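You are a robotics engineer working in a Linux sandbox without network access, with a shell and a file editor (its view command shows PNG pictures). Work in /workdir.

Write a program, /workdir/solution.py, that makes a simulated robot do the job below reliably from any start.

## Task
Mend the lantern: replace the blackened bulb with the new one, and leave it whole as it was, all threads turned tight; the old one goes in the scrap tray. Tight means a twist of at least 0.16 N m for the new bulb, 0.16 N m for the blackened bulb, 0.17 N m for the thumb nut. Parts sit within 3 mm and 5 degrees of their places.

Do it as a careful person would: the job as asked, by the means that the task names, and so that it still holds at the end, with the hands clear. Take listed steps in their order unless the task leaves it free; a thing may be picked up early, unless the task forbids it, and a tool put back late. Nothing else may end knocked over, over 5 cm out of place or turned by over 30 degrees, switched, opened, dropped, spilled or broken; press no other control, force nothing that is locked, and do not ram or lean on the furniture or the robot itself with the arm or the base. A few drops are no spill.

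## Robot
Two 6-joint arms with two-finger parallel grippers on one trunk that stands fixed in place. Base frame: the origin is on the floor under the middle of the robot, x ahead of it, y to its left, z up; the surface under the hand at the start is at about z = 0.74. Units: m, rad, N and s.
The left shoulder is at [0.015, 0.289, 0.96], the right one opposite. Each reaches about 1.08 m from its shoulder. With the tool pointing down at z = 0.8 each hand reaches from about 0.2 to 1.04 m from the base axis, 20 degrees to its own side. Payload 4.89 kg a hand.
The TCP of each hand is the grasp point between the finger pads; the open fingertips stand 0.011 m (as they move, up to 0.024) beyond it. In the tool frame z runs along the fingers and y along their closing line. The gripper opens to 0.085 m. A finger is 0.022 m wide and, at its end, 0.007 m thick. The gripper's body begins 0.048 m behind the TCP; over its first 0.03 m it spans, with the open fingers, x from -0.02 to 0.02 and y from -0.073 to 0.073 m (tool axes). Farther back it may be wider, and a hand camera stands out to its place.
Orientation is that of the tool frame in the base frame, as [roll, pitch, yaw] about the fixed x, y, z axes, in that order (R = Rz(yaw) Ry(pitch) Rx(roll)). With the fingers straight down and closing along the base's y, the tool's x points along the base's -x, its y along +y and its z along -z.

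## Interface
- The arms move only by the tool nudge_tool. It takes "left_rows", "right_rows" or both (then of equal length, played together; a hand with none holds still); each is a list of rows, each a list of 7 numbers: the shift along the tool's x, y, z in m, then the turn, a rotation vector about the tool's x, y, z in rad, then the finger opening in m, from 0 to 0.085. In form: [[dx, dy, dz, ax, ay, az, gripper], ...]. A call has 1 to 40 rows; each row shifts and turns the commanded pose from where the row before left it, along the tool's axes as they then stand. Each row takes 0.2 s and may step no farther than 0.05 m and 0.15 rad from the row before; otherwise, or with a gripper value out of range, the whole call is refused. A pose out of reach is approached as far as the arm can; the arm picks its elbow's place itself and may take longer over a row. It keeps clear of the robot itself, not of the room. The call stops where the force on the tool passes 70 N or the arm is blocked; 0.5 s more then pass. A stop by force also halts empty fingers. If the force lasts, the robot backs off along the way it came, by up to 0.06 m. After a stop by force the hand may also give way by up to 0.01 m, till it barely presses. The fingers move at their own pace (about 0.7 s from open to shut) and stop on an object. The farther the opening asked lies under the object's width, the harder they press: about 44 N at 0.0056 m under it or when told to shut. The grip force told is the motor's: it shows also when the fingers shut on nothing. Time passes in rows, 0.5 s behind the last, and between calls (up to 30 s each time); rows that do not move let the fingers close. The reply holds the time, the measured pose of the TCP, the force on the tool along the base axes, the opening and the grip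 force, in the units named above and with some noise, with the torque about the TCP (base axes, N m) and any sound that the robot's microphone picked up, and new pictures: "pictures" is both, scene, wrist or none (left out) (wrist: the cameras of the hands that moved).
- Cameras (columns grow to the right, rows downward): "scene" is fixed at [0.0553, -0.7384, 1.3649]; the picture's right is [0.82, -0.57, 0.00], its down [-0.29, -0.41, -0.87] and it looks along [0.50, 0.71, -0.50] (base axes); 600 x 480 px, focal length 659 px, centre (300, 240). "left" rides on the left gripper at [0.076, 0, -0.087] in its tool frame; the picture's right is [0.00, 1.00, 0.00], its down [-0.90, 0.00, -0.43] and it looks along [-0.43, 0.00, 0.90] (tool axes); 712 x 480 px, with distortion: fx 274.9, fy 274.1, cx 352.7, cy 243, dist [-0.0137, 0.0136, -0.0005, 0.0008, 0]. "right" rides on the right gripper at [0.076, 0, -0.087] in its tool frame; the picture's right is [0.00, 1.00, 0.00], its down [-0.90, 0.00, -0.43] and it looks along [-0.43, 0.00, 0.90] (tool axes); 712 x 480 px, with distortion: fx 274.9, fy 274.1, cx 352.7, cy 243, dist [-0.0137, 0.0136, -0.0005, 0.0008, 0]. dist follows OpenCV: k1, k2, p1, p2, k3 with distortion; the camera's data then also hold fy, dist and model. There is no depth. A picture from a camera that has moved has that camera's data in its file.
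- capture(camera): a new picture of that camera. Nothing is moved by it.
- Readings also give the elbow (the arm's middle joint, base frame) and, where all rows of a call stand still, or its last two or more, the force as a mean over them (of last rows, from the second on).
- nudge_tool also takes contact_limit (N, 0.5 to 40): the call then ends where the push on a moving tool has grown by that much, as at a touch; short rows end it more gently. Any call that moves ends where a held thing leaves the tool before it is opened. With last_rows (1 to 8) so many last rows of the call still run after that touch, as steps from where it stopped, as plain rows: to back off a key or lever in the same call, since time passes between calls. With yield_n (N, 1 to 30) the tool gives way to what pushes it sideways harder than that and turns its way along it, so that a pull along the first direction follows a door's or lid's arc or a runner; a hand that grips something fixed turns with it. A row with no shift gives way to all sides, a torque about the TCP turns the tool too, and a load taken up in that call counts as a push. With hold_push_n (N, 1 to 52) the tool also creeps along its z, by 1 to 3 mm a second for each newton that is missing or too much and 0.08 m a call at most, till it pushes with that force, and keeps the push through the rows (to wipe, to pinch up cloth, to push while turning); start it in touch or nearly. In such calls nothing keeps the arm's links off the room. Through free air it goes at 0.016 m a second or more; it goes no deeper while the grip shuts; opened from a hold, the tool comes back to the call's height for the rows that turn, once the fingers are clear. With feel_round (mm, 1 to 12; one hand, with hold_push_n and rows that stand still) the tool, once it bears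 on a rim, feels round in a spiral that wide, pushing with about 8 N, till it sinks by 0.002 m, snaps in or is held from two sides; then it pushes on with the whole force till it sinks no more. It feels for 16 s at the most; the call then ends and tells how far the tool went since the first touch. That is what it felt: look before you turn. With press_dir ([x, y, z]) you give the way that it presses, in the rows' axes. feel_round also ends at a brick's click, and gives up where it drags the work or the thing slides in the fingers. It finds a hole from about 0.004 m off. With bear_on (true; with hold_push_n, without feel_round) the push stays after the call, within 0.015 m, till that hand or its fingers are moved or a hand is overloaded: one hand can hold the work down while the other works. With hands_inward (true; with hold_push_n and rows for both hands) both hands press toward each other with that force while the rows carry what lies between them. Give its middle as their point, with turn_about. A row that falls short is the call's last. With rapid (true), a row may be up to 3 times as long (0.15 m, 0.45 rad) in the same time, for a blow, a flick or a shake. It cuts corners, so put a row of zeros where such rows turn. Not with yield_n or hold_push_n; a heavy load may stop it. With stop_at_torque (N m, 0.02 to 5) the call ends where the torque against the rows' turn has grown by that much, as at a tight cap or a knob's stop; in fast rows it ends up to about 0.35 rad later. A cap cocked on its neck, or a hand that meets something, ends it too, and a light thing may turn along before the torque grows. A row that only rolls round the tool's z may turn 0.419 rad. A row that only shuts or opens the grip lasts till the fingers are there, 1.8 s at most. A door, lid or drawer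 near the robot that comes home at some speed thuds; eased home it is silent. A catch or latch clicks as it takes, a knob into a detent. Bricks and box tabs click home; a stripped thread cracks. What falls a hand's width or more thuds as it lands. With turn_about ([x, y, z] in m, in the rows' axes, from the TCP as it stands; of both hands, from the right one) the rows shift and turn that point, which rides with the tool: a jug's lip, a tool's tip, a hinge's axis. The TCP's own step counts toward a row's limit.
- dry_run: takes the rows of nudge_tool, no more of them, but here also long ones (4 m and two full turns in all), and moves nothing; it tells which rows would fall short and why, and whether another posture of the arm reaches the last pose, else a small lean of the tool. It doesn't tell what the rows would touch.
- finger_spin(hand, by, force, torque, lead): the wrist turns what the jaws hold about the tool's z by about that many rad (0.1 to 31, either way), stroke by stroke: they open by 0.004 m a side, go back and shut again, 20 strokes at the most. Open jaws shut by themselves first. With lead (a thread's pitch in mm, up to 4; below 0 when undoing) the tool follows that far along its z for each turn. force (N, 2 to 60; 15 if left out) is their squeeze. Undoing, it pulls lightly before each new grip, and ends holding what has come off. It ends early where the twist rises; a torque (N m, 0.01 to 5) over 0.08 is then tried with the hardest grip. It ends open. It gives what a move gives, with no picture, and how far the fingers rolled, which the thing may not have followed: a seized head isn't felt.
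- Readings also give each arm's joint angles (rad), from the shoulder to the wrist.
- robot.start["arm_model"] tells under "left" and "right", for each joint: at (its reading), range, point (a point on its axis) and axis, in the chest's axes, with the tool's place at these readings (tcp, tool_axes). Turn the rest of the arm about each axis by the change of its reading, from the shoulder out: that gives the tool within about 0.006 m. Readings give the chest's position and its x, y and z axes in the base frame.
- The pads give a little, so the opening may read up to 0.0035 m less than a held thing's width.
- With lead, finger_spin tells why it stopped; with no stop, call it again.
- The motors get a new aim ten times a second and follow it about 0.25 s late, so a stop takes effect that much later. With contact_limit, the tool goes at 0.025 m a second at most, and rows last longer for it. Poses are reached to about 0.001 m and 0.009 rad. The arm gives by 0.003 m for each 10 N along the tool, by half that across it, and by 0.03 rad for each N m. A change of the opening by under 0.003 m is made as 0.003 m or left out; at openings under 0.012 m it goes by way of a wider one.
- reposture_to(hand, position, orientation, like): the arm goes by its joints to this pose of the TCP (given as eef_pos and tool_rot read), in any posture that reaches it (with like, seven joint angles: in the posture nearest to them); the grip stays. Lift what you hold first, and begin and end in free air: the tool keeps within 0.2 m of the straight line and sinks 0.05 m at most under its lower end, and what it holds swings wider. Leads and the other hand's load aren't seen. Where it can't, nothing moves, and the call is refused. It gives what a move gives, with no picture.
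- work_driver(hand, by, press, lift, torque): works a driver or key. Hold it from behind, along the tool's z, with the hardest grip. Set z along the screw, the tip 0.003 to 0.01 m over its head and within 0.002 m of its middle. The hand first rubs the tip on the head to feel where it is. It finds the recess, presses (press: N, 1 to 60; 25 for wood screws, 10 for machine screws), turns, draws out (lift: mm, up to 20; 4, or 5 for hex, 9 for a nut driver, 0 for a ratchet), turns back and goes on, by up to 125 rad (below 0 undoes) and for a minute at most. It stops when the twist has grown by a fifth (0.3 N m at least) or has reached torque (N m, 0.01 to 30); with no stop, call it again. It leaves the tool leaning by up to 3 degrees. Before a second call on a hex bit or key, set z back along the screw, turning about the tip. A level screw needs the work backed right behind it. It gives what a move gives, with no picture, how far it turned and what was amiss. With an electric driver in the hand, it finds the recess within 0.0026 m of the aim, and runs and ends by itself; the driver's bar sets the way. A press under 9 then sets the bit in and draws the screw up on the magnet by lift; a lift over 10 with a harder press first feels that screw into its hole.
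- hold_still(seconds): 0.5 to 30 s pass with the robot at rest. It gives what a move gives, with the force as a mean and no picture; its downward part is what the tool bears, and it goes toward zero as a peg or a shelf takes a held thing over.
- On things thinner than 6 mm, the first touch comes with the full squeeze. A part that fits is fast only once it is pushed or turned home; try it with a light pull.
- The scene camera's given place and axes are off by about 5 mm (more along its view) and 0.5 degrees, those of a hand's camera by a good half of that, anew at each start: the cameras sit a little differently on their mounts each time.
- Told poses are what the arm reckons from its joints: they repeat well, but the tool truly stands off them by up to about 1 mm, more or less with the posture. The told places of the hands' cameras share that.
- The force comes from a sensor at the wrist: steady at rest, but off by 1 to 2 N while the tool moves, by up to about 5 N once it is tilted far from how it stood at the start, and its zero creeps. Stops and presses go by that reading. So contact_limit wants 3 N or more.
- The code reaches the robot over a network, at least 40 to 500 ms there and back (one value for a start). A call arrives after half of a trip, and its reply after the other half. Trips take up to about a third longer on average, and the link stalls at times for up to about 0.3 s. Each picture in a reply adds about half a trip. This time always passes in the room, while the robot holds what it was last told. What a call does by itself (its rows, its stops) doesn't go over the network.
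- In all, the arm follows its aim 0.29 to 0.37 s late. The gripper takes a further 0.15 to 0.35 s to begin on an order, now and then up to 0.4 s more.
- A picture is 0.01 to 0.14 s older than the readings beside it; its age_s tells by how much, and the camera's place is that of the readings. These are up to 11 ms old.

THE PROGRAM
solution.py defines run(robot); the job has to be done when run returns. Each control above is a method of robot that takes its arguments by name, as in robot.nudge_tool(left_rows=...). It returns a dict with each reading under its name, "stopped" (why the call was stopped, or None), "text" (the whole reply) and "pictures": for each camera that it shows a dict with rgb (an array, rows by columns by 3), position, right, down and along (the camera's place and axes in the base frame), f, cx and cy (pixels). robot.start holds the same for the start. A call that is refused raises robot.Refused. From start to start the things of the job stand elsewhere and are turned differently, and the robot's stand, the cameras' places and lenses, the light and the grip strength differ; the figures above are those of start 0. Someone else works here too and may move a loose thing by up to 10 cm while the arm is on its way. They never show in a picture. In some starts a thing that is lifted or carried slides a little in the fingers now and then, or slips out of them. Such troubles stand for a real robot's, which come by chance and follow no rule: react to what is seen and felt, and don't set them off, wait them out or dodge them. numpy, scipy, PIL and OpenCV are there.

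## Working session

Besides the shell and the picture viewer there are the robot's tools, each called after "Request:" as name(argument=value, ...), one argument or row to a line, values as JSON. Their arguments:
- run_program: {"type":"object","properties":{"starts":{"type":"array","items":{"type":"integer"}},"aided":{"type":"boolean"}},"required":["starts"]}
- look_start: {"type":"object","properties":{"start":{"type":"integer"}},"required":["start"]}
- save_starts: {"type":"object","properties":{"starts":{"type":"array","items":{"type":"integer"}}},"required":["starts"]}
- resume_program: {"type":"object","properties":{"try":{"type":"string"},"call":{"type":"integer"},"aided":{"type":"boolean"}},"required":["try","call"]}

Start 0 reads:
time: 0.0
left_eef_pos: [0.5496, 0.1111, 1.0452]
left_tool_rot: [-3.14, 0.0, 3.142]
left_force: [0.0, 0.0, 0.0]
left_moment: [0.0, 0.0, 0.0]
left_grip_width: 0.0851
left_grasp_force: 0.1
left_joint angles: [0.328, 0.194, 0.0, 1.609, 1.803, 1.569, 0.328]
left_elbow: [0.135, 0.3869, 1.3769]
right_eef_pos: [0.5331, -0.3398, 1.0403]
right_tool_rot: [-3.142, 0.0, 3.141]
right_force: [0.0, 0.0, 0.0]
right_moment: [0.0, 0.0, 0.0]
right_grip_width: 0.0851
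right_grasp_force: 0.1
right_joint angles: [-0.115, -0.042, 0.0, 1.876, 1.836, 1.571, -0.115]
right_elbow: [0.0431, -0.411, 1.3849]
chest position: [-0.0, 0.0002, 0.96]
chest axes: [[1.0, 0.0, 0.0], [0.0, 1.0, 0.0], [0.0, 0.0, 1.0]]
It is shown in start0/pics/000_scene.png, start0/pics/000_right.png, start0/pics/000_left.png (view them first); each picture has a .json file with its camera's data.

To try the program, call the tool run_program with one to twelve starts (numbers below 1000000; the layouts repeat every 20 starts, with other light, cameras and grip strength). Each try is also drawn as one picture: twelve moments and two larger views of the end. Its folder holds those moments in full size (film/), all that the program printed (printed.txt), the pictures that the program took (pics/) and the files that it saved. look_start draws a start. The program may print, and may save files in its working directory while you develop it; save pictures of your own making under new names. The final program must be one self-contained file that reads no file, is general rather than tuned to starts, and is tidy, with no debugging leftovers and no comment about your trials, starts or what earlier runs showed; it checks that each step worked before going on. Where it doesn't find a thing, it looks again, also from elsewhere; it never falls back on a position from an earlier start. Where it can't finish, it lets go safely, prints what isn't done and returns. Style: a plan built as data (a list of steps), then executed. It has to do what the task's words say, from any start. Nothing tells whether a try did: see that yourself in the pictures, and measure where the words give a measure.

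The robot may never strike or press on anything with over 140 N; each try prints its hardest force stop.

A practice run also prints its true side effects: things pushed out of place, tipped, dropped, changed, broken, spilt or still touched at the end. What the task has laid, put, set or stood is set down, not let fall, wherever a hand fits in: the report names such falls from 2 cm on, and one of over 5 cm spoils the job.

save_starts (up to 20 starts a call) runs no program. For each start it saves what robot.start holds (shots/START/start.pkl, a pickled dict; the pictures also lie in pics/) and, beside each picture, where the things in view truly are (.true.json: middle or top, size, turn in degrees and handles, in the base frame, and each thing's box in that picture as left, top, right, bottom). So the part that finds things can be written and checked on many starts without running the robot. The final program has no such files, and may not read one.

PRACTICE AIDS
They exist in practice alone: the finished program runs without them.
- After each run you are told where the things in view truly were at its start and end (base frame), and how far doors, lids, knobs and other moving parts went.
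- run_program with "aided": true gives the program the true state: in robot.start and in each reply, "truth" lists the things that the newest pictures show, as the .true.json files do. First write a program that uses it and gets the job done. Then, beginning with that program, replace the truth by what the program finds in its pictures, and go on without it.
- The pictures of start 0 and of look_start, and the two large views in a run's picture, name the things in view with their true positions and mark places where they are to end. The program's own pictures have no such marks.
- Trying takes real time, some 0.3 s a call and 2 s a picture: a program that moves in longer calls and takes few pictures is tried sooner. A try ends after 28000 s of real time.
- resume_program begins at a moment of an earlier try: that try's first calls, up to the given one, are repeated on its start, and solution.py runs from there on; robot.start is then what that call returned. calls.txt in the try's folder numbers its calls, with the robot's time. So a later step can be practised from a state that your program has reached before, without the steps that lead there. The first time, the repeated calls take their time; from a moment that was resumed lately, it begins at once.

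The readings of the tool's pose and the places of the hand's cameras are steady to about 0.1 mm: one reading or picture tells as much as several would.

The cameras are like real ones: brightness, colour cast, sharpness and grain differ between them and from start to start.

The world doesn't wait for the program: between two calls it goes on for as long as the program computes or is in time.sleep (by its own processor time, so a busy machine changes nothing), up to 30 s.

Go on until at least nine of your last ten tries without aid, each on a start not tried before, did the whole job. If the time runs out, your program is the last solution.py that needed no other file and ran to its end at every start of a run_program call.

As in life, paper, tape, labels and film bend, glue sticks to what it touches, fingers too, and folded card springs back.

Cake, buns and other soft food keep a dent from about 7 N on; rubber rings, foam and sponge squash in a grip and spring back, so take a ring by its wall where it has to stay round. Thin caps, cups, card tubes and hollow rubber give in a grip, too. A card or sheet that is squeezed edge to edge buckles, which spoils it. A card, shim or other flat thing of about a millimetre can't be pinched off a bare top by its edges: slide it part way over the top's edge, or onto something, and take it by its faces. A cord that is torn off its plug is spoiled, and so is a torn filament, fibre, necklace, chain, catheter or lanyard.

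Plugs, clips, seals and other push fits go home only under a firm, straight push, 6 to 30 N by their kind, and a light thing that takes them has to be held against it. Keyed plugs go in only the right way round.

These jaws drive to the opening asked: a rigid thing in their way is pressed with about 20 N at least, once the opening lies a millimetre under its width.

```bash
cd /workdir; ls -laR . | head -50; cat start0/pics/*.json; nproc; free -g; python3 -V
```

```text
.:
total 16
drwxr-xr-x  4 agent agent 4096 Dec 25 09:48 .
drwxr-xr-x 22 root  root  4096 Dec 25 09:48 ..
drwxr-xr-x  2 agent agent 4096 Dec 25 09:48 pics
drwxr-xr-x  3 agent agent 4096 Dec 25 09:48 start0

./pics:
total 8
drwxr-xr-x 2 agent agent 4096 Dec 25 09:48 .
drwxr-xr-x 4 agent agent 4096 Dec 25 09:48 ..

./start0:
total 12
drwxr-xr-x 3 agent agent 4096 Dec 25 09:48 .
drwxr-xr-x 4 agent agent 4096 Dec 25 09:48 ..
drwxr-xr-x 2 agent agent 4096 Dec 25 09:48 pics

./start0/pics:
total 1368
drwxr-xr-x 2 agent agent   4096 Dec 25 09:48 .
drwxr-xr-x 3 agent agent   4096 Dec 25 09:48 ..
-rw-r--r-- 1 agent agent    274 Jan  1  1970 000_left.json
-rw-r--r-- 1 agent agent 439601 Jan  1  1970 000_left.png
-rw-r--r-- 1 agent agent    272 Jan  1  1970 000_right.json
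-rw-r--r-- 1 agent agent 468761 Jan  1  1970 000_right.png
-rw-r--r-- 1 agent agent    192 Jan  1  1970 000_scene.json
-rw-r--r-- 1 agent agent 465363 Jan  1  1970 000_scene.png
{"position": [0.4739, 0.1106, 1.1326], "right": [-0.0009, 1.0, 0.0001], "down": [0.9025, 0.0007, 0.4308], "along": [0.4308, 0.0005, -0.9025], "f": 274.9, "cx": 352.7, "cy": 243.0, "fy": 274.1, "dist": [-0.0137, 0.0136, -0.0005, 0.0008, 0], "model": "radial", "age_s": 0.097}{"position": [0.4586, -0.3405, 1.1283], "right": [-0.0014, 1.0, 0.0006], "down": [0.9022, 0.001, 0.4313], "along": [0.4313, 0.0012, -0.9022], "f": 274.9, "cx": 352.7, "cy": 243.0, "fy": 274.1, "dist": [-0.0137, 0.0136, -0.0005, 0.0008, 0], "model": "radial", "age_s": 0.1}{"position": [0.0553, -0.7384, 1.3649], "right": [0.8198, -0.5727, 0.0], "down": [-0.2863, -0.4099, -0.866], "along": [0.496, 0.71, -0.5], "f": 659.4, "cx": 300.0, "cy": 240.0, "age_s": 0.122}2
               total        used        free      shared  buff/cache   available
Mem:               3           0           3           0           0           3
Swap:              0           0           0
Python 3.13.15
```

View /workdir/start0/pics/000_scene.png

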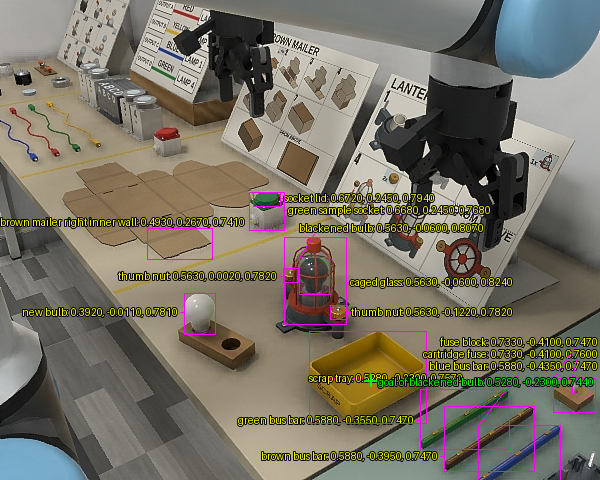

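View /workdir/start0/pics/000_right.png

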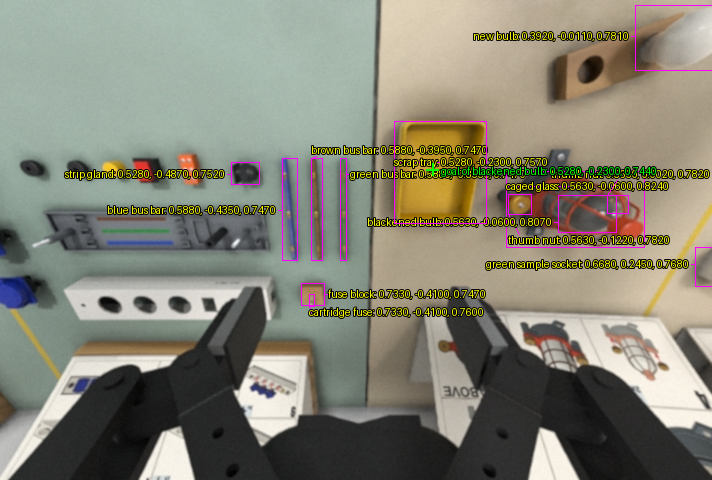

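View /workdir/start0/pics/000_left.png

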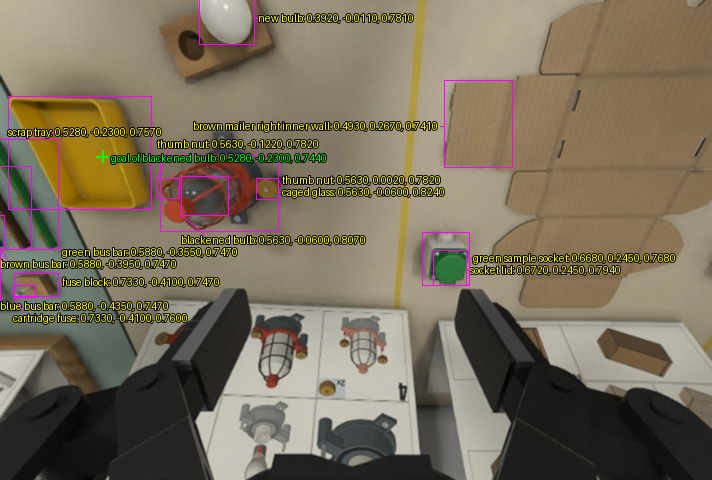

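Request:
save_starts(
  starts=[0,1,2,3,4,5,6,7,8,9,10,11,12,13,14,15,16,17,18,19],
)

```text
shots/0: start.pkl, pics/000_scene.true.json, pics/000_right.true.json, pics/000_left.true.json
shots/1: start.pkl, pics/000_scene.true.json, pics/000_right.true.json, pics/000_left.true.json
shots/2: start.pkl, pics/000_scene.true.json, pics/000_right.true.json, pics/000_left.true.json
shots/3: start.pkl, pics/000_scene.true.json, pics/000_right.true.json, pics/000_left.true.json
shots/4: start.pkl, pics/000_scene.true.json, pics/000_right.true.json, pics/000_left.true.json
shots/5: start.pkl, pics/000_scene.true.json, pics/000_right.true.json, pics/000_left.true.json
shots/6: start.pkl, pics/000_scene.true.json, pics/000_right.true.json, pics/000_left.true.json
shots/7: start.pkl, pics/000_scene.true.json, pics/000_right.true.json, pics/000_left.true.json
shots/8: start.pkl, pics/000_scene.true.json, pics/000_right.true.json, pics/000_left.true.json
shots/9: start.pkl, pics/000_scene.true.json, pics/000_right.true.json, pics/000_left.true.json
shots/10: start.pkl, pics/000_scene.true.json, pics/000_right.true.json, pics/000_left.true.json
shots/11: start.pkl, pics/000_scene.true.json, pics/000_right.true.json, pics/000_left.true.json
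shots/12: start.pkl, pics/000_scene.true.json, pics/000_right.true.json, pics/000_left.true.json
shots/13: start.pkl, pics/000_scene.true.json, pics/000_right.true.json, pics/000_left.true.json
shots/14: start.pkl, pics/000_scene.true.json, pics/000_right.true.json, pics/000_left.true.json
shots/15: start.pkl, pics/000_scene.true.json, pics/000_right.true.json, pics/000_left.true.json
shots/16: start.pkl, pics/000_scene.true.json, pics/000_right.true.json, pics/000_left.true.json
shots/17: start.pkl, pics/000_scene.true.json, pics/000_right.true.json, pics/000_left.true.json
shots/18: start.pkl, pics/000_scene.true.json, pics/000_right.true.json, pics/000_left.true.json
shots/19: start.pkl, pics/000_scene.true.json, pics/000_right.true.json, pics/000_left.true.json
```

```bash
cd /workdir; ls shots/0 shots/0/pics; cat shots/0/pics/000_scene.true.json; echo; python3 -c "
import pickle
d=pickle.load(open('shots/0/start.pkl','rb'))
for k,v in d.items():
    if k=='pictures':
        for c,p in v.items(): print(c,{a:(b if a!='rgb' else b.shape) for a,b in p.items()})
    else: print(k,repr(v))
"; pip list 2>/dev/null
```

```text
shots/0:
pics
start.pkl

shots/0/pics:
000_left.json
000_left.png
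000_left.true.json
000_right.json
000_right.png
000_right.true.json
000_scene.json
000_scene.png
000_scene.true.json
{"time_s": 0.0, "things": [{"name": "caged glass", "centre": [0.563, -0.06, 0.824], "size": [0.144, 0.078, 0.108], "yaw": -90.0, "tilt": 0, "foot_top_z": [0.77, 0.878], "box": [284, 237, 346, 324]}, {"name": "new bulb", "centre": [0.392, -0.011, 0.781], "size": [0.045, 0.045, 0.074], "yaw": -73.0, "tilt": 0, "foot_top_z": [0.744, 0.818], "box": [184, 293, 215, 334]}, {"name": "thumb nut", "centre": [0.563, 0.002, 0.782], "size": [0.025, 0.024, 0.014], "yaw": -90.0, "tilt": 0, "foot_top_z": [0.775, 0.789], "box": [283, 268, 298, 282]}, {"name": "thumb nut", "centre": [0.563, -0.122, 0.782], "size": [0.025, 0.024, 0.014], "yaw": -90.0, "tilt": 0, "foot_top_z": [0.775, 0.789], "box": [330, 305, 347, 319]}, {"name": "blackened bulb", "centre": [0.563, -0.06, 0.807], "size": [0.045, 0.045, 0.074], "yaw": -90.0, "tilt": 0, "foot_top_z": [0.77, 0.844], "box": [299, 257, 329, 294]}, {"name": "scrap tray", "top": [0.528, -0.23, 0.744], "size": [0.09, 0.12], "yaw": 90.0}, {"name": "green bus bar", "centre": [0.588, -0.355, 0.747], "size": [0.156, 0.006, 0.014], "yaw": 0.0, "tilt": 0, "foot_top_z": [0.74, 0.754], "box": [420, 389, 509, 449]}, {"name": "brown bus bar", "centre": [0.588, -0.395, 0.747], "size": [0.156, 0.006, 0.014], "yaw": 0.0, "tilt": 0, "foot_top_z": [0.74, 0.754], "box": [444, 406, 534, 471]}, {"name": "socket lid", "centre": [0.672, 0.245, 0.794], "handles": [[0.648, 0.245, 0.794]], "moves": "turns", "axis": [0.0, 1.0, 0.0], "pivot": [0.696, 0.245, 0.793], "now": -0.0, "shut_open": [0.0, 115.0], "box": [253, 192, 280, 206]}, {"name": "scrap tray", "centre": [0.528, -0.23, 0.757], "size": [0.1, 0.13, 0.035], "yaw": -90.0, "tilt": 0, "foot_top_z": [0.74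, 0.775], "box": [309, 331, 426, 423]}, {"name": "blue bus bar", "centre": [0.588, -0.435, 0.747], "size": [0.156, 0.006, 0.014], "yaw": 0.0, "tilt": 0, "foot_top_z": [0.74, 0.754], "box": [478, 425, 560, 480]}, {"name": "strip gland", "centre": [0.528, -0.487, 0.752], "size": [0.028, 0.029, 0.024], "yaw": -180.0, "tilt": 0, "foot_top_z": [0.74, 0.764]}, {"name": "green sample socket", "centre": [0.668, 0.245, 0.768], "size": [0.05, 0.064, 0.056], "yaw": -90.0, "tilt": 0, "foot_top_z": [0.74, 0.796], "box": [249, 192, 284, 230]}, {"name": "brown mailer right inner wall", "centre": [0.493, 0.267, 0.741], "handles": [[0.493, 0.241, 0.741]], "moves": "turns", "axis": [-1.0, 0.0, 0.0], "pivot": [0.493, 0.301, 0.741], "now": 0.0, "shut_open": [90.0, 0.0], "box": [147, 228, 212, 259]}, {"name": "cartridge fuse", "centre": [0.733, -0.41, 0.76], "size": [0.006, 0.006, 0.032], "yaw": -90.0, "tilt": 0, "foot_top_z": [0.744, 0.776], "box": [572, 377, 581, 393]}, {"name": "fuse block", "centre": [0.733, -0.41, 0.747], "size": [0.036, 0.036, 0.014], "yaw": -90.0, "tilt": 0, "foot_top_z": [0.74, 0.754], "box": [553, 378, 595, 412]}]}
stopped None
text 'time: 0.0\nleft_eef_pos: [0.5496, 0.1111, 1.0452]\nleft_tool_rot: [-3.14, 0.0, 3.142]\nleft_force: [0.0, 0.0, 0.0]\nleft_moment: [0.0, 0.0, 0.0]\nleft_grip_width: 0.0851\nleft_grasp_force: 0.1\nleft_joint angles: [0.328, 0.194, 0.0, 1.609, 1.803, 1.569, 0.328]\nleft_elbow: [0.135, 0.3869, 1.3769]\nright_eef_pos: [0.5331, -0.3398, 1.0403]\nright_tool_rot: [-3.142, 0.0, 3.141]\nright_force: [0.0, 0.0, 0.0]\nright_moment: [0.0, 0.0, 0.0]\nright_grip_width: 0.0851\nright_grasp_force: 0.1\nright_joint angles: [-0.115, -0.042, 0.0, 1.876, 1.836, 1.571, -0.115]\nright_elbow: [0.0431, -0.411, 1.3849]\nchest position: [-0.0, 0.0002, 0.96]\nchest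 axes: [[1.0, 0.0, 0.0], [0.0, 1.0, 0.0], [0.0, 0.0, 1.0]]'
time 0.0
left_eef_pos [0.5496, 0.1111, 1.0452]
left_tool_rot [-3.14, 0.0, 3.142]
left_force [0.0, 0.0, 0.0]
left_moment [0.0, 0.0, 0.0]
left_grip_width 0.0851
left_grasp_force 0.1
left_joint angles [0.328, 0.194, 0.0, 1.609, 1.803, 1.569, 0.328]
left_elbow [0.135, 0.3869, 1.3769]
right_eef_pos [0.5331, -0.3398, 1.0403]
right_tool_rot [-3.142, 0.0, 3.141]
right_force [0.0, 0.0, 0.0]
right_moment [0.0, 0.0, 0.0]
right_grip_width 0.0851
right_grasp_force 0.1
right_joint angles [-0.115, -0.042, 0.0, 1.876, 1.836, 1.571, -0.115]
right_elbow [0.0431, -0.411, 1.3849]
chest position [-0.0, 0.0002, 0.96]
chest axes [[1.0, 0.0, 0.0], [0.0, 1.0, 0.0], [0.0, 0.0, 1.0]]
scene {'position': array([ 0.0553, -0.7384,  1.3649]), 'right': array([ 0.8198, -0.5727,  0.    ]), 'down': array([-0.2863, -0.4099, -0.866 ]), 'along': array([ 0.496,  0.71 , -0.5  ]), 'f': 659.4, 'cx': 300.0, 'cy': 240.0, 'age_s': 0.122, 'rgb': (480, 600, 3)}
right {'position': array([ 0.4586, -0.3405,  1.1283]), 'right': array([-1.4e-03,  1.0e+00,  6.0e-04]), 'down': array([0.9022, 0.001 , 0.4313]), 'along': array([ 0.4313,  0.0012, -0.9022]), 'f': 274.9, 'cx': 352.7, 'cy': 243.0, 'fy': 274.1, 'dist': array([-0.0137,  0.0136, -0.0005,  0.0008,  0.    ]), 'model': 'radial', 'age_s': 0.1, 'rgb': (480, 712, 3)}
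left {'position': array([0.4739, 0.1106, 1.1326]), 'right': array([-9.e-04,  1.e+00,  1.e-04]), 'down': array([9.025e-01, 7.000e-04, 4.308e-01]), 'along': array([ 4.308e-01,  5.000e-04, -9.025e-01]), 'f': 274.9, 'cx': 352.7, 'cy': 243.0, 'fy': 274.1, 'dist': array([-0.0137,  0.0136, -0.0005,  0.0008,  0.    ]), 'model': 'radial', 'age_s': 0.097, 'rgb': (480, 712, 3)}
arm_model {'left': {'at': [0.32882, 0.19321, 0.0, 1.60919, 1.80223, 1.56975, 0.32865], 'range': [[-2.96706, 2.96706], [-1.65806, 1.95477], [0.0, 0.0], [0.03491, 2.86234], [-1.15192, 4.76475], [-2.96706, 2.96706], [-3.05433, 3.05433]], 'point': [[0.06, 0.42, 0.0], [0.0154, 0.2894, 0.0], [0.0154, 0.2894, 0.0], [0.1349, 0.387, 0.4171], [0.496, 0.2638, 0.3272], [0.455, 0.1436, 0.3272], [0.5496, 0.1112, 0.2272]], 'axis': [[0.0, 0.0, -1.0], [0.323, 0.9464, 0.0], [0.0, 0.0, 0.0], [0.323, 0.9464, 0.0], [-0.323, -0.9464, 0.0], [0.9464, -0.323, -0.0001], [0.0004, 0.0009, 1.0]], 'slides': [False, False, False, False, False, False, False], 'tcp': [0.5496, 0.1111, 0.0851], 'tool_axes': [[-1.0, 0.0003, 0.0004], [0.0003, 1.0, -0.0009], [-0.0004, -0.0009, -1.0]]}, 'right': {'at': [-0.11502, -0.04154, 0.0, 1.87675, 1.83539, 1.57097, -0.11519], 'range': [[-2.96706, 2.96706], [-1.65806, 1.95477], [0.0, 0.0], [0.03491, 2.86234], [-1.15192, 4.76475], [-2.96706, 2.96706], [-3.05433, 3.05433]], 'point': [[0.06, -0.42, 0.0], [0.0758, -0.2829, 0.0], [0.0758, -0.2829, 0.0], [0.0433, -0.411, 0.4246], [0.4192, -0.4544, 0.3222], [0.4337, -0.3283, 0.3222], [0.5331, -0.3397, 0.2222]], 'axis': [[0.0, 0.0, 1.0], [0.1147, 0.9934, 0.0], [0.0, 0.0, 0.0], [0.1147, 0.9934, 0.0], [-0.1147, -0.9934, 0.0], [-0.9934, 0.1147, -0.0003], [0.0003, -0.0002, -1.0]], 'slides': [False, False, False, False, False, False, False], 'tcp': [0.5331, -0.3398, 0.0802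], 'tool_axes': [[-1.0, -0.0003, -0.0003], [-0.0003, 1.0, -0.0002], [0.0003, -0.0002, -1.0]]}}
```

```bash
cd /workdir; mkdir -p dev; python3 -c "
import pickle,json
for s in range(20):
    d=pickle.load(open(f'shots/{s}/start.pkl','rb'))
    print('---',s,d['left_eef_pos'],d['left_tool_rot'],d['right_eef_pos'],d['right_tool_rot'],d['chest position'], d['pictures']['scene']['position'], d['pictures']['left']['f'])
    seen=set()
    for c in ['scene','left','right']:
        for t in json.load(open(f'shots/{s}/pics/000_{c}.true.json'))['things']:
            if any(k in t['name'] for k in ['bulb','nut','glass','scrap','lantern']) and 'centre' in t:
                key=(t['name'],tuple(t['centre']))
                if key in seen: continue
                seen.add(key)
                print('   ',c,t['name'],t['centre'],t.get('size'),t.get('yaw'),t.get('foot_top_z'))
"
python3 -c "
from PIL import Image
for c in ['scene','left','right']:
  for h in range(2):
    ims=[Image.open(f'/workdir/shots/{s}/pics/000_{c}.png') for s in range(h*10,h*10+10)]
    w,hh=ims[0].size
    M=Image.new('RGB',(w*4,hh*3))
    for i,im in enumerate(ims): M.paste(im,((i%4)*w,(i//4)*hh))
    M.save(f'/workdir/dev/m_{c}{h}.png')
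"; python3 -c "import cv2,scipy,numpy;print(cv2.__version__,scipy.__version__,numpy.__version__)"; python3 -c "import matplotlib"; python3 -c "import mujoco"
```

```text
--- 0 [0.5496, 0.1111, 1.0452] [-3.14, 0.0, 3.142] [0.5331, -0.3398, 1.0403] [-3.142, 0.0, 3.141] [-0.0, 0.0002, 0.96] [ 0.0553 -0.7384  1.3649] 274.9
    scene caged glass [0.563, -0.06, 0.824] [0.144, 0.078, 0.108] -90.0 [0.77, 0.878]
    scene new bulb [0.392, -0.011, 0.781] [0.045, 0.045, 0.074] -73.0 [0.744, 0.818]
    scene thumb nut [0.563, 0.002, 0.782] [0.025, 0.024, 0.014] -90.0 [0.775, 0.789]
    scene thumb nut [0.563, -0.122, 0.782] [0.025, 0.024, 0.014] -90.0 [0.775, 0.789]
    scene blackened bulb [0.563, -0.06, 0.807] [0.045, 0.045, 0.074] -90.0 [0.77, 0.844]
    scene scrap tray [0.528, -0.23, 0.757] [0.1, 0.13, 0.035] -90.0 [0.74, 0.775]
--- 1 [0.618, 0.4298, 1.0812] [-3.141, 0.0, -3.141] [0.5537, -0.0886, 1.0242] [3.141, 0.0, -3.142] [0.0, 0.0001, 0.96] [ 0.2589 -0.0946  1.5867] 274.9
    scene caged glass [0.713, 0.14, 0.824] [0.144, 0.078, 0.108] -90.0 [0.77, 0.878]
    scene new bulb [0.608, 0.275, 0.781] [0.045, 0.045, 0.074] -81.0 [0.744, 0.818]
    scene thumb nut [0.713, 0.202, 0.782] [0.025, 0.024, 0.014] -90.0 [0.775, 0.789]
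    scene thumb nut [0.713, 0.078, 0.782] [0.025, 0.024, 0.014] -90.0 [0.775, 0.789]
    scene blackened bulb [0.713, 0.14, 0.807] [0.045, 0.045, 0.074] -90.0 [0.77, 0.844]
    scene scrap tray [0.678, -0.03, 0.757] [0.1, 0.13, 0.035] -90.0 [0.74, 0.775]
--- 2 [0.6155, 0.3222, 1.0153] [3.141, 0.0, 3.142] [0.6093, -0.223, 1.032] [3.142, 0.0, 3.141] [0.0, -0.0002, 0.9599] [ 0.3163 -0.0608  1.6763] 274.9
    scene caged glass [0.663, 0.04, 0.824] [0.144, 0.078, 0.108] -90.0 [0.77, 0.878]
    scene new bulb [0.567, 0.17, 0.781] [0.045, 0.045, 0.074] -95.0 [0.744, 0.818]
    scene thumb nut [0.663, 0.102, 0.782] [0.025, 0.024, 0.014] -90.0 [0.775, 0.789]
    scene thumb nut [0.663, -0.022, 0.782] [0.025, 0.024, 0.014] -90.0 [0.775, 0.789]
    scene blackened bulb [0.663, 0.04, 0.807] [0.045, 0.045, 0.074] -90.0 [0.77, 0.844]
    scene scrap tray [0.648, -0.106, 0.757] [0.1, 0.13, 0.035] -96.0 [0.74, 0.775]
--- 3 [0.5422, 0.1434, 1.0127] [-3.141, 0.0, -3.142] [0.5908, -0.2733, 1.0563] [-3.142, 0.0, -3.141] [-0.0001, -0.0001, 0.9598] [ 0.0218 -0.8757  1.5977] 274.9
    scene caged glass [0.613, -0.06, 0.824] [0.144, 0.078, 0.108] -90.0 [0.77, 0.878]
    scene new bulb [0.479, 0.027, 0.781] [0.045, 0.045, 0.074] -80.0 [0.744, 0.818]
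    scene thumb nut [0.613, 0.002, 0.782] [0.025, 0.024, 0.014] -90.0 [0.775, 0.789]
    scene thumb nut [0.613, -0.122, 0.782] [0.025, 0.024, 0.014] -90.0 [0.775, 0.789]
    scene blackened bulb [0.613, -0.06, 0.807] [0.045, 0.045, 0.074] -90.0 [0.77, 0.844]
    scene bulb holder [0.484, -0.002, 0.75] [0.11, 0.048, 0.02] -80.0 [0.74, 0.76]
    scene scrap tray [0.578, -0.23, 0.757] [0.1, 0.13, 0.035] -90.0 [0.74, 0.775]
--- 4 [0.6337, 0.3689, 1.024] [-3.14, 0.002, -3.138] [0.5995, -0.2984, 1.0444] [3.141, 0.0, -3.141] [0.0001, 0.0001, 0.96] [0.1761 0.449  1.6165] 274.9
    scene caged glass [0.613, 0.04, 0.824] [0.144, 0.078, 0.108] -90.0 [0.77, 0.878]
    scene new bulb [0.441, 0.047, 0.781] [0.045, 0.045, 0.074] -103.0 [0.744, 0.818]
    scene thumb nut [0.613, 0.102, 0.782] [0.025, 0.024, 0.014] -90.0 [0.775, 0.789]
    scene thumb nut [0.613, -0.022, 0.782] [0.025, 0.024, 0.014] -90.0 [0.775, 0.789]
    scene blackened bulb [0.613, 0.04, 0.807] [0.045, 0.045, 0.074] -90.0 [0.77, 0.844]
--- 5 [0.6767, 0.3478, 1.0889] [3.141, 0.002, 3.142] [0.5238, -0.1989, 1.1004] [3.14, 0.0, 3.141] [-0.0001, -0.0001, 0.96] [0.1919 0.6774 1.4044] 274.9
    scene caged glass [0.613, 0.09, 0.824] [0.144, 0.078, 0.108] -90.0 [0.77, 0.878]
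    scene new bulb [0.496, 0.166, 0.781] [0.045, 0.045, 0.074] -125.0 [0.744, 0.818]
    scene thumb nut [0.613, 0.152, 0.782] [0.025, 0.024, 0.014] -90.0 [0.775, 0.789]
    scene thumb nut [0.613, 0.028, 0.782] [0.025, 0.024, 0.014] -90.0 [0.775, 0.789]
    scene blackened bulb [0.613, 0.09, 0.807] [0.045, 0.045, 0.074] -90.0 [0.77, 0.844]
    scene scrap tray [0.578, -0.08, 0.757] [0.1, 0.13, 0.035] -90.0 [0.74, 0.775]
--- 6 [0.6084, 0.3374, 1.0015] [3.141, 0.0, -3.141] [0.524, -0.1993, 1.0034] [3.141, 0.002, 3.139] [-0.0, -0.0002, 0.9601] [ 0.0922 -0.2225  1.5882] 274.9
    scene caged glass [0.613, 0.04, 0.824] [0.144, 0.078, 0.108] -90.0 [0.77, 0.878]
    scene new bulb [0.465, 0.1, 0.781] [0.045, 0.045, 0.074] -57.0 [0.744, 0.818]
    scene thumb nut [0.613, 0.102, 0.782] [0.025, 0.024, 0.014] -90.0 [0.775, 0.789]
    scene thumb nut [0.613, -0.022, 0.782] [0.025, 0.024, 0.014] -90.0 [0.775, 0.789]
    scene blackened bulb [0.613, 0.04, 0.807] [0.045, 0.045, 0.074] -90.0 [0.77, 0.844]
    scene scrap tray [0.578, -0.13, 0.757] [0.1, 0.13, 0.035] -90.0 [0.74, 0.775]
--- 7 [0.5138, 0.3581, 0.9998] [-3.141, 0.0, 3.142] [0.5508, -0.1069, 1.0155] [-3.142, 0.0, -3.141] [0.0001, -0.0001, 0.96] [0.1725 0.0114 1.6743] 274.9
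    scene caged glass [0.563, 0.09, 0.824] [0.144, 0.078, 0.108] -90.0 [0.77, 0.878]
    scene new bulb [0.466, 0.097, 0.781] [0.045, 0.045, 0.074] -102.0 [0.744, 0.818]
    scene thumb nut [0.563, 0.152, 0.782] [0.025, 0.024, 0.014] -90.0 [0.775, 0.789]
    scene thumb nut [0.563, 0.028, 0.782] [0.025, 0.024, 0.014] -90.0 [0.775, 0.789]
    scene blackened bulb [0.563, 0.09, 0.807] [0.045, 0.045, 0.074] -90.0 [0.77, 0.844]
    scene scrap tray [0.6, -0.062, 0.757] [0.1, 0.13, 0.035] 100.0 [0.74, 0.775]
--- 8 [0.5455, 0.3469, 1.037] [-3.142, 0.0, 3.142] [0.5457, -0.1292, 1.009] [-3.141, 0.0, 3.142] [0.0001, -0.0002, 0.9601] [0.4653 0.0618 1.7463] 274.9
    scene caged glass [0.663, 0.09, 0.824] [0.144, 0.078, 0.108] -90.0 [0.77, 0.878]
    scene new bulb [0.49, 0.072, 0.781] [0.045, 0.045, 0.074] -70.0 [0.744, 0.818]
    scene thumb nut [0.663, 0.152, 0.782] [0.025, 0.024, 0.014] -90.0 [0.775, 0.789]
    scene thumb nut [0.663, 0.028, 0.782] [0.025, 0.024, 0.014] -90.0 [0.775, 0.789]
    scene blackened bulb [0.663, 0.09, 0.807] [0.045, 0.045, 0.074] -90.0 [0.77, 0.844]
    scene scrap tray [0.628, -0.08, 0.757] [0.1, 0.13, 0.035] -90.0 [0.74, 0.775]
    scene bulb holder [0.5, 0.044, 0.75] [0.11, 0.048, 0.02] -70.0 [0.74, 0.76]
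--- 9 [0.6503, 0.2402, 0.9964] [3.141, 0.0, 3.142] [0.5824, -0.2482, 1.063] [-3.142, 0.0, 3.141] [-0.0002, -0.0, 0.9603] [0.0388 0.5528 1.351 ] 274.9
    scene caged glass [0.613, 0.04, 0.824] [0.144, 0.078, 0.108] -90.0 [0.77, 0.878]
    scene new bulb [0.455, 0.095, 0.781] [0.045, 0.045, 0.074] -96.0 [0.744, 0.818]
    scene thumb nut [0.613, 0.102, 0.782] [0.025, 0.024, 0.014] -90.0 [0.775, 0.789]
    scene thumb nut [0.613, -0.022, 0.782] [0.025, 0.024, 0.014] -90.0 [0.775, 0.789]
    scene blackened bulb [0.613, 0.04, 0.807] [0.045, 0.045, 0.074] -90.0 [0.77, 0.844]
    scene lantern leaflet [0.795, 0.067, 0.873] [0.42, 0.193, 0.265] -93.0 [0.74, 1.005]
    scene scrap tray [0.578, -0.13, 0.757] [0.1, 0.13, 0.035] -90.0 [0.74, 0.775]
--- 10 [0.5586, 0.3092, 1.0858] [3.141, 0.0, 3.142] [0.5322, -0.1762, 1.05] [-3.141, -0.002, 3.141] [-0.0001, 0.0001, 0.9601] [ 0.0469 -0.8257  1.507 ] 274.9
    scene caged glass [0.613, 0.04, 0.824] [0.144, 0.078, 0.108] -90.0 [0.77, 0.878]
    scene new bulb [0.494, 0.129, 0.781] [0.045, 0.045, 0.074] -103.0 [0.744, 0.818]
    scene thumb nut [0.613, 0.102, 0.782] [0.025, 0.024, 0.014] -90.0 [0.775, 0.789]
    scene thumb nut [0.613, -0.022, 0.782] [0.025, 0.024, 0.014] -90.0 [0.775, 0.789]
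    scene blackened bulb [0.613, 0.04, 0.807] [0.045, 0.045, 0.074] -90.0 [0.77, 0.844]
    scene scrap tray [0.65, -0.113, 0.757] [0.1, 0.13, 0.035] 91.0 [0.74, 0.775]
--- 11 [0.6645, 0.2682, 1.0052] [3.141, -0.002, 3.142] [0.5955, -0.207, 1.105] [-3.141, 0.0, 3.14] [-0.0001, 0.0001, 0.9599] [0.3203 0.1251 1.7095] 274.9
    scene caged glass [0.613, 0.04, 0.824] [0.144, 0.078, 0.108] -90.0 [0.77, 0.878]
    scene new bulb [0.508, 0.131, 0.781] [0.045, 0.045, 0.074] -119.0 [0.744, 0.818]
    scene thumb nut [0.613, 0.102, 0.782] [0.025, 0.024, 0.014] -90.0 [0.775, 0.789]
    scene thumb nut [0.613, -0.022, 0.782] [0.025, 0.024, 0.014] -90.0 [0.775, 0.789]
    scene blackened bulb [0.613, 0.04, 0.807] [0.045, 0.045, 0.074] -90.0 [0.77, 0.844]
    scene bulb holder [0.493, 0.105, 0.75] [0.11, 0.048, 0.02] -119.0 [0.74, 0.76]
    scene scrap tray [0.578, -0.13, 0.757] [0.1, 0.13, 0.035] -90.0 [0.74, 0.775]
--- 12 [0.5672, 0.1915, 1.0289] [3.141, 0.0, -3.14] [0.6653, -0.3795, 1.0321] [-3.14, -0.002, 3.141] [-0.0001, 0.0, 0.96] [ 0.2544 -0.2155  1.7003] 274.9
    scene caged glass [0.663, -0.01, 0.824] [0.144, 0.078, 0.108] -90.0 [0.77, 0.878]
    scene new bulb [0.504, 0.033, 0.781] [0.045, 0.045, 0.074] -83.0 [0.744, 0.818]
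    scene thumb nut [0.663, 0.052, 0.782] [0.025, 0.024, 0.014] -90.0 [0.775, 0.789]
    scene thumb nut [0.663, -0.072, 0.782] [0.025, 0.024, 0.014] -90.0 [0.775, 0.789]
    scene blackened bulb [0.663, -0.01, 0.807] [0.045, 0.045, 0.074] -90.0 [0.77, 0.844]
--- 13 [0.5477, 0.294, 1.0783] [-3.141, 0.0, -3.142] [0.5328, -0.1736, 1.0194] [-3.139, 0.0, -3.142] [-0.0, 0.0, 0.9599] [0.1906 0.7125 1.3393] 274.9
    scene caged glass [0.563, 0.04, 0.824] [0.144, 0.078, 0.108] -90.0 [0.77, 0.878]
    scene new bulb [0.386, 0.05, 0.781] [0.045, 0.045, 0.074] -99.0 [0.744, 0.818]
    scene thumb nut [0.563, 0.102, 0.782] [0.025, 0.024, 0.014] -90.0 [0.775, 0.789]
    scene thumb nut [0.563, -0.022, 0.782] [0.025, 0.024, 0.014] -90.0 [0.775, 0.789]
    scene blackened bulb [0.563, 0.04, 0.807] [0.045, 0.045, 0.074] -90.0 [0.77, 0.844]
    scene scrap tray [0.528, -0.13, 0.757] [0.1, 0.13, 0.035] -90.0 [0.74, 0.775]
--- 14 [0.6538, 0.2213, 1.064] [3.136, 0.0, -3.14] [0.701, -0.3881, 1.0434] [3.141, 0.0, -3.142] [-0.0001, 0.0, 0.96] [ 0.3011 -0.7245  1.3089] 274.9
    scene caged glass [0.663, -0.06, 0.824] [0.144, 0.078, 0.108] -90.0 [0.77, 0.878]
    scene new bulb [0.534, 0.011, 0.781] [0.045, 0.045, 0.074] -100.0 [0.744, 0.818]
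    scene thumb nut [0.663, 0.002, 0.782] [0.025, 0.024, 0.014] -90.0 [0.775, 0.789]
    scene thumb nut [0.663, -0.122, 0.782] [0.025, 0.024, 0.014] -90.0 [0.775, 0.789]
    scene blackened bulb [0.663, -0.06, 0.807] [0.045, 0.045, 0.074] -90.0 [0.77, 0.844]
--- 15 [0.5372, 0.1596, 1.1017] [3.141, 0.0, 3.141] [0.5173, -0.3, 1.0671] [3.141, -0.002, 3.141] [-0.0, 0.0, 0.96] [ 0.2548 -0.9182  1.662 ] 274.9
    scene caged glass [0.613, -0.06, 0.824] [0.144, 0.078, 0.108] -90.0 [0.77, 0.878]
    scene new bulb [0.468, -0.117, 0.781] [0.045, 0.045, 0.074] -103.0 [0.744, 0.818]
    scene thumb nut [0.613, 0.002, 0.782] [0.025, 0.024, 0.014] -90.0 [0.775, 0.789]
    scene thumb nut [0.613, -0.122, 0.782] [0.025, 0.024, 0.014] -90.0 [0.775, 0.789]
    scene blackened bulb [0.613, -0.06, 0.807] [0.045, 0.045, 0.074] -90.0 [0.77, 0.844]
    scene scrap tray [0.578, -0.23, 0.757] [0.1, 0.13, 0.035] -90.0 [0.74, 0.775]
    scene bulb holder [0.461, -0.146, 0.75] [0.11, 0.048, 0.02] -103.0 [0.74, 0.76]
--- 16 [0.6666, 0.1339, 1.0032] [-3.141, -0.001, -3.14] [0.6815, -0.3753, 0.9991] [-3.14, 0.0, -3.14] [0.0001, -0.0, 0.96] [0.0678 0.0921 1.5552] 274.9
    scene caged glass [0.563, -0.06, 0.824] [0.144, 0.078, 0.108] -90.0 [0.77, 0.878]
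    scene new bulb [0.445, 0.01, 0.781] [0.045, 0.045, 0.074] -120.0 [0.744, 0.818]
    scene thumb nut [0.563, 0.002, 0.782] [0.025, 0.024, 0.014] -90.0 [0.775, 0.789]
    scene thumb nut [0.563, -0.122, 0.782] [0.025, 0.024, 0.014] -90.0 [0.775, 0.789]
    scene blackened bulb [0.563, -0.06, 0.807] [0.045, 0.045, 0.074] -90.0 [0.77, 0.844]
    scene lantern leaflet [0.793, -0.033, 0.873] [0.42, 0.193, 0.265] -70.0 [0.74, 1.005]
    scene scrap tray [0.528, -0.23, 0.757] [0.1, 0.13, 0.035] -90.0 [0.74, 0.775]
--- 17 [0.5657, 0.3253, 1.0068] [-3.141, 0.0, 3.141] [0.5778, -0.1598, 1.0555] [-3.141, 0.002, 3.142] [-0.0001, 0.0001, 0.96] [ 0.1294 -0.2384  1.5486] 274.9
    scene caged glass [0.613, 0.09, 0.824] [0.144, 0.078, 0.108] -90.0 [0.77, 0.878]
    scene new bulb [0.491, 0.205, 0.781] [0.045, 0.045, 0.074] -111.0 [0.744, 0.818]
    scene thumb nut [0.613, 0.152, 0.782] [0.025, 0.024, 0.014] -90.0 [0.775, 0.789]
    scene thumb nut [0.613, 0.028, 0.782] [0.025, 0.024, 0.014] -90.0 [0.775, 0.789]
    scene blackened bulb [0.613, 0.09, 0.807] [0.045, 0.045, 0.074] -90.0 [0.77, 0.844]
    scene bulb holder [0.48, 0.177, 0.75] [0.11, 0.048, 0.02] -111.0 [0.74, 0.76]
    scene scrap tray [0.578, -0.08, 0.757] [0.1, 0.13, 0.035] -90.0 [0.74, 0.775]
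--- 18 [0.5797, 0.1801, 1.089] [3.141, 0.0, 3.141] [0.6506, -0.2956, 1.0629] [-3.141, 0.0, 3.142] [0.0, -0.0, 0.9601] [0.1539 0.3476 1.5551] 274.9
    scene caged glass [0.563, -0.01, 0.824] [0.144, 0.078, 0.108] -90.0 [0.77, 0.878]
    scene new bulb [0.467, 0.02, 0.781] [0.045, 0.045, 0.074] -111.0 [0.744, 0.818]
    scene thumb nut [0.563, 0.052, 0.782] [0.025, 0.024, 0.014] -90.0 [0.775, 0.789]
    scene thumb nut [0.563, -0.072, 0.782] [0.025, 0.024, 0.014] -90.0 [0.775, 0.789]
    scene blackened bulb [0.563, -0.01, 0.807] [0.045, 0.045, 0.074] -90.0 [0.77, 0.844]
    scene scrap tray [0.528, -0.18, 0.757] [0.1, 0.13, 0.035] -90.0 [0.74, 0.775]
--- 19 [0.6417, 0.4683, 1.0205] [-3.141, 0.0, -3.142] [0.5899, -0.0644, 1.0458] [-3.141, 0.0, -3.141] [0.0001, 0.0002, 0.9601] [0.1739 0.8399 1.3866] 274.9
    scene caged glass [0.563, 0.14, 0.824] [0.144, 0.078, 0.108] -90.0 [0.77, 0.878]
    scene new bulb [0.389, 0.165, 0.781] [0.045, 0.045, 0.074] -89.0 [0.744, 0.818]
    scene thumb nut [0.563, 0.202, 0.782] [0.025, 0.024, 0.014] -90.0 [0.775, 0.789]
    scene thumb nut [0.563, 0.078, 0.782] [0.025, 0.024, 0.014] -90.0 [0.775, 0.789]
    scene blackened bulb [0.563, 0.14, 0.807] [0.045, 0.045, 0.074] -90.0 [0.77, 0.844]
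    scene scrap tray [0.528, -0.03, 0.757] [0.1, 0.13, 0.035] -90.0 [0.74, 0.775]
4.12.0 1.16.1 2.3.5Traceback (most recent call last):
  File "<string>", line 1, in <module>
    import matplotlib
ModuleNotFoundError: No module named 'matplotlib'
```

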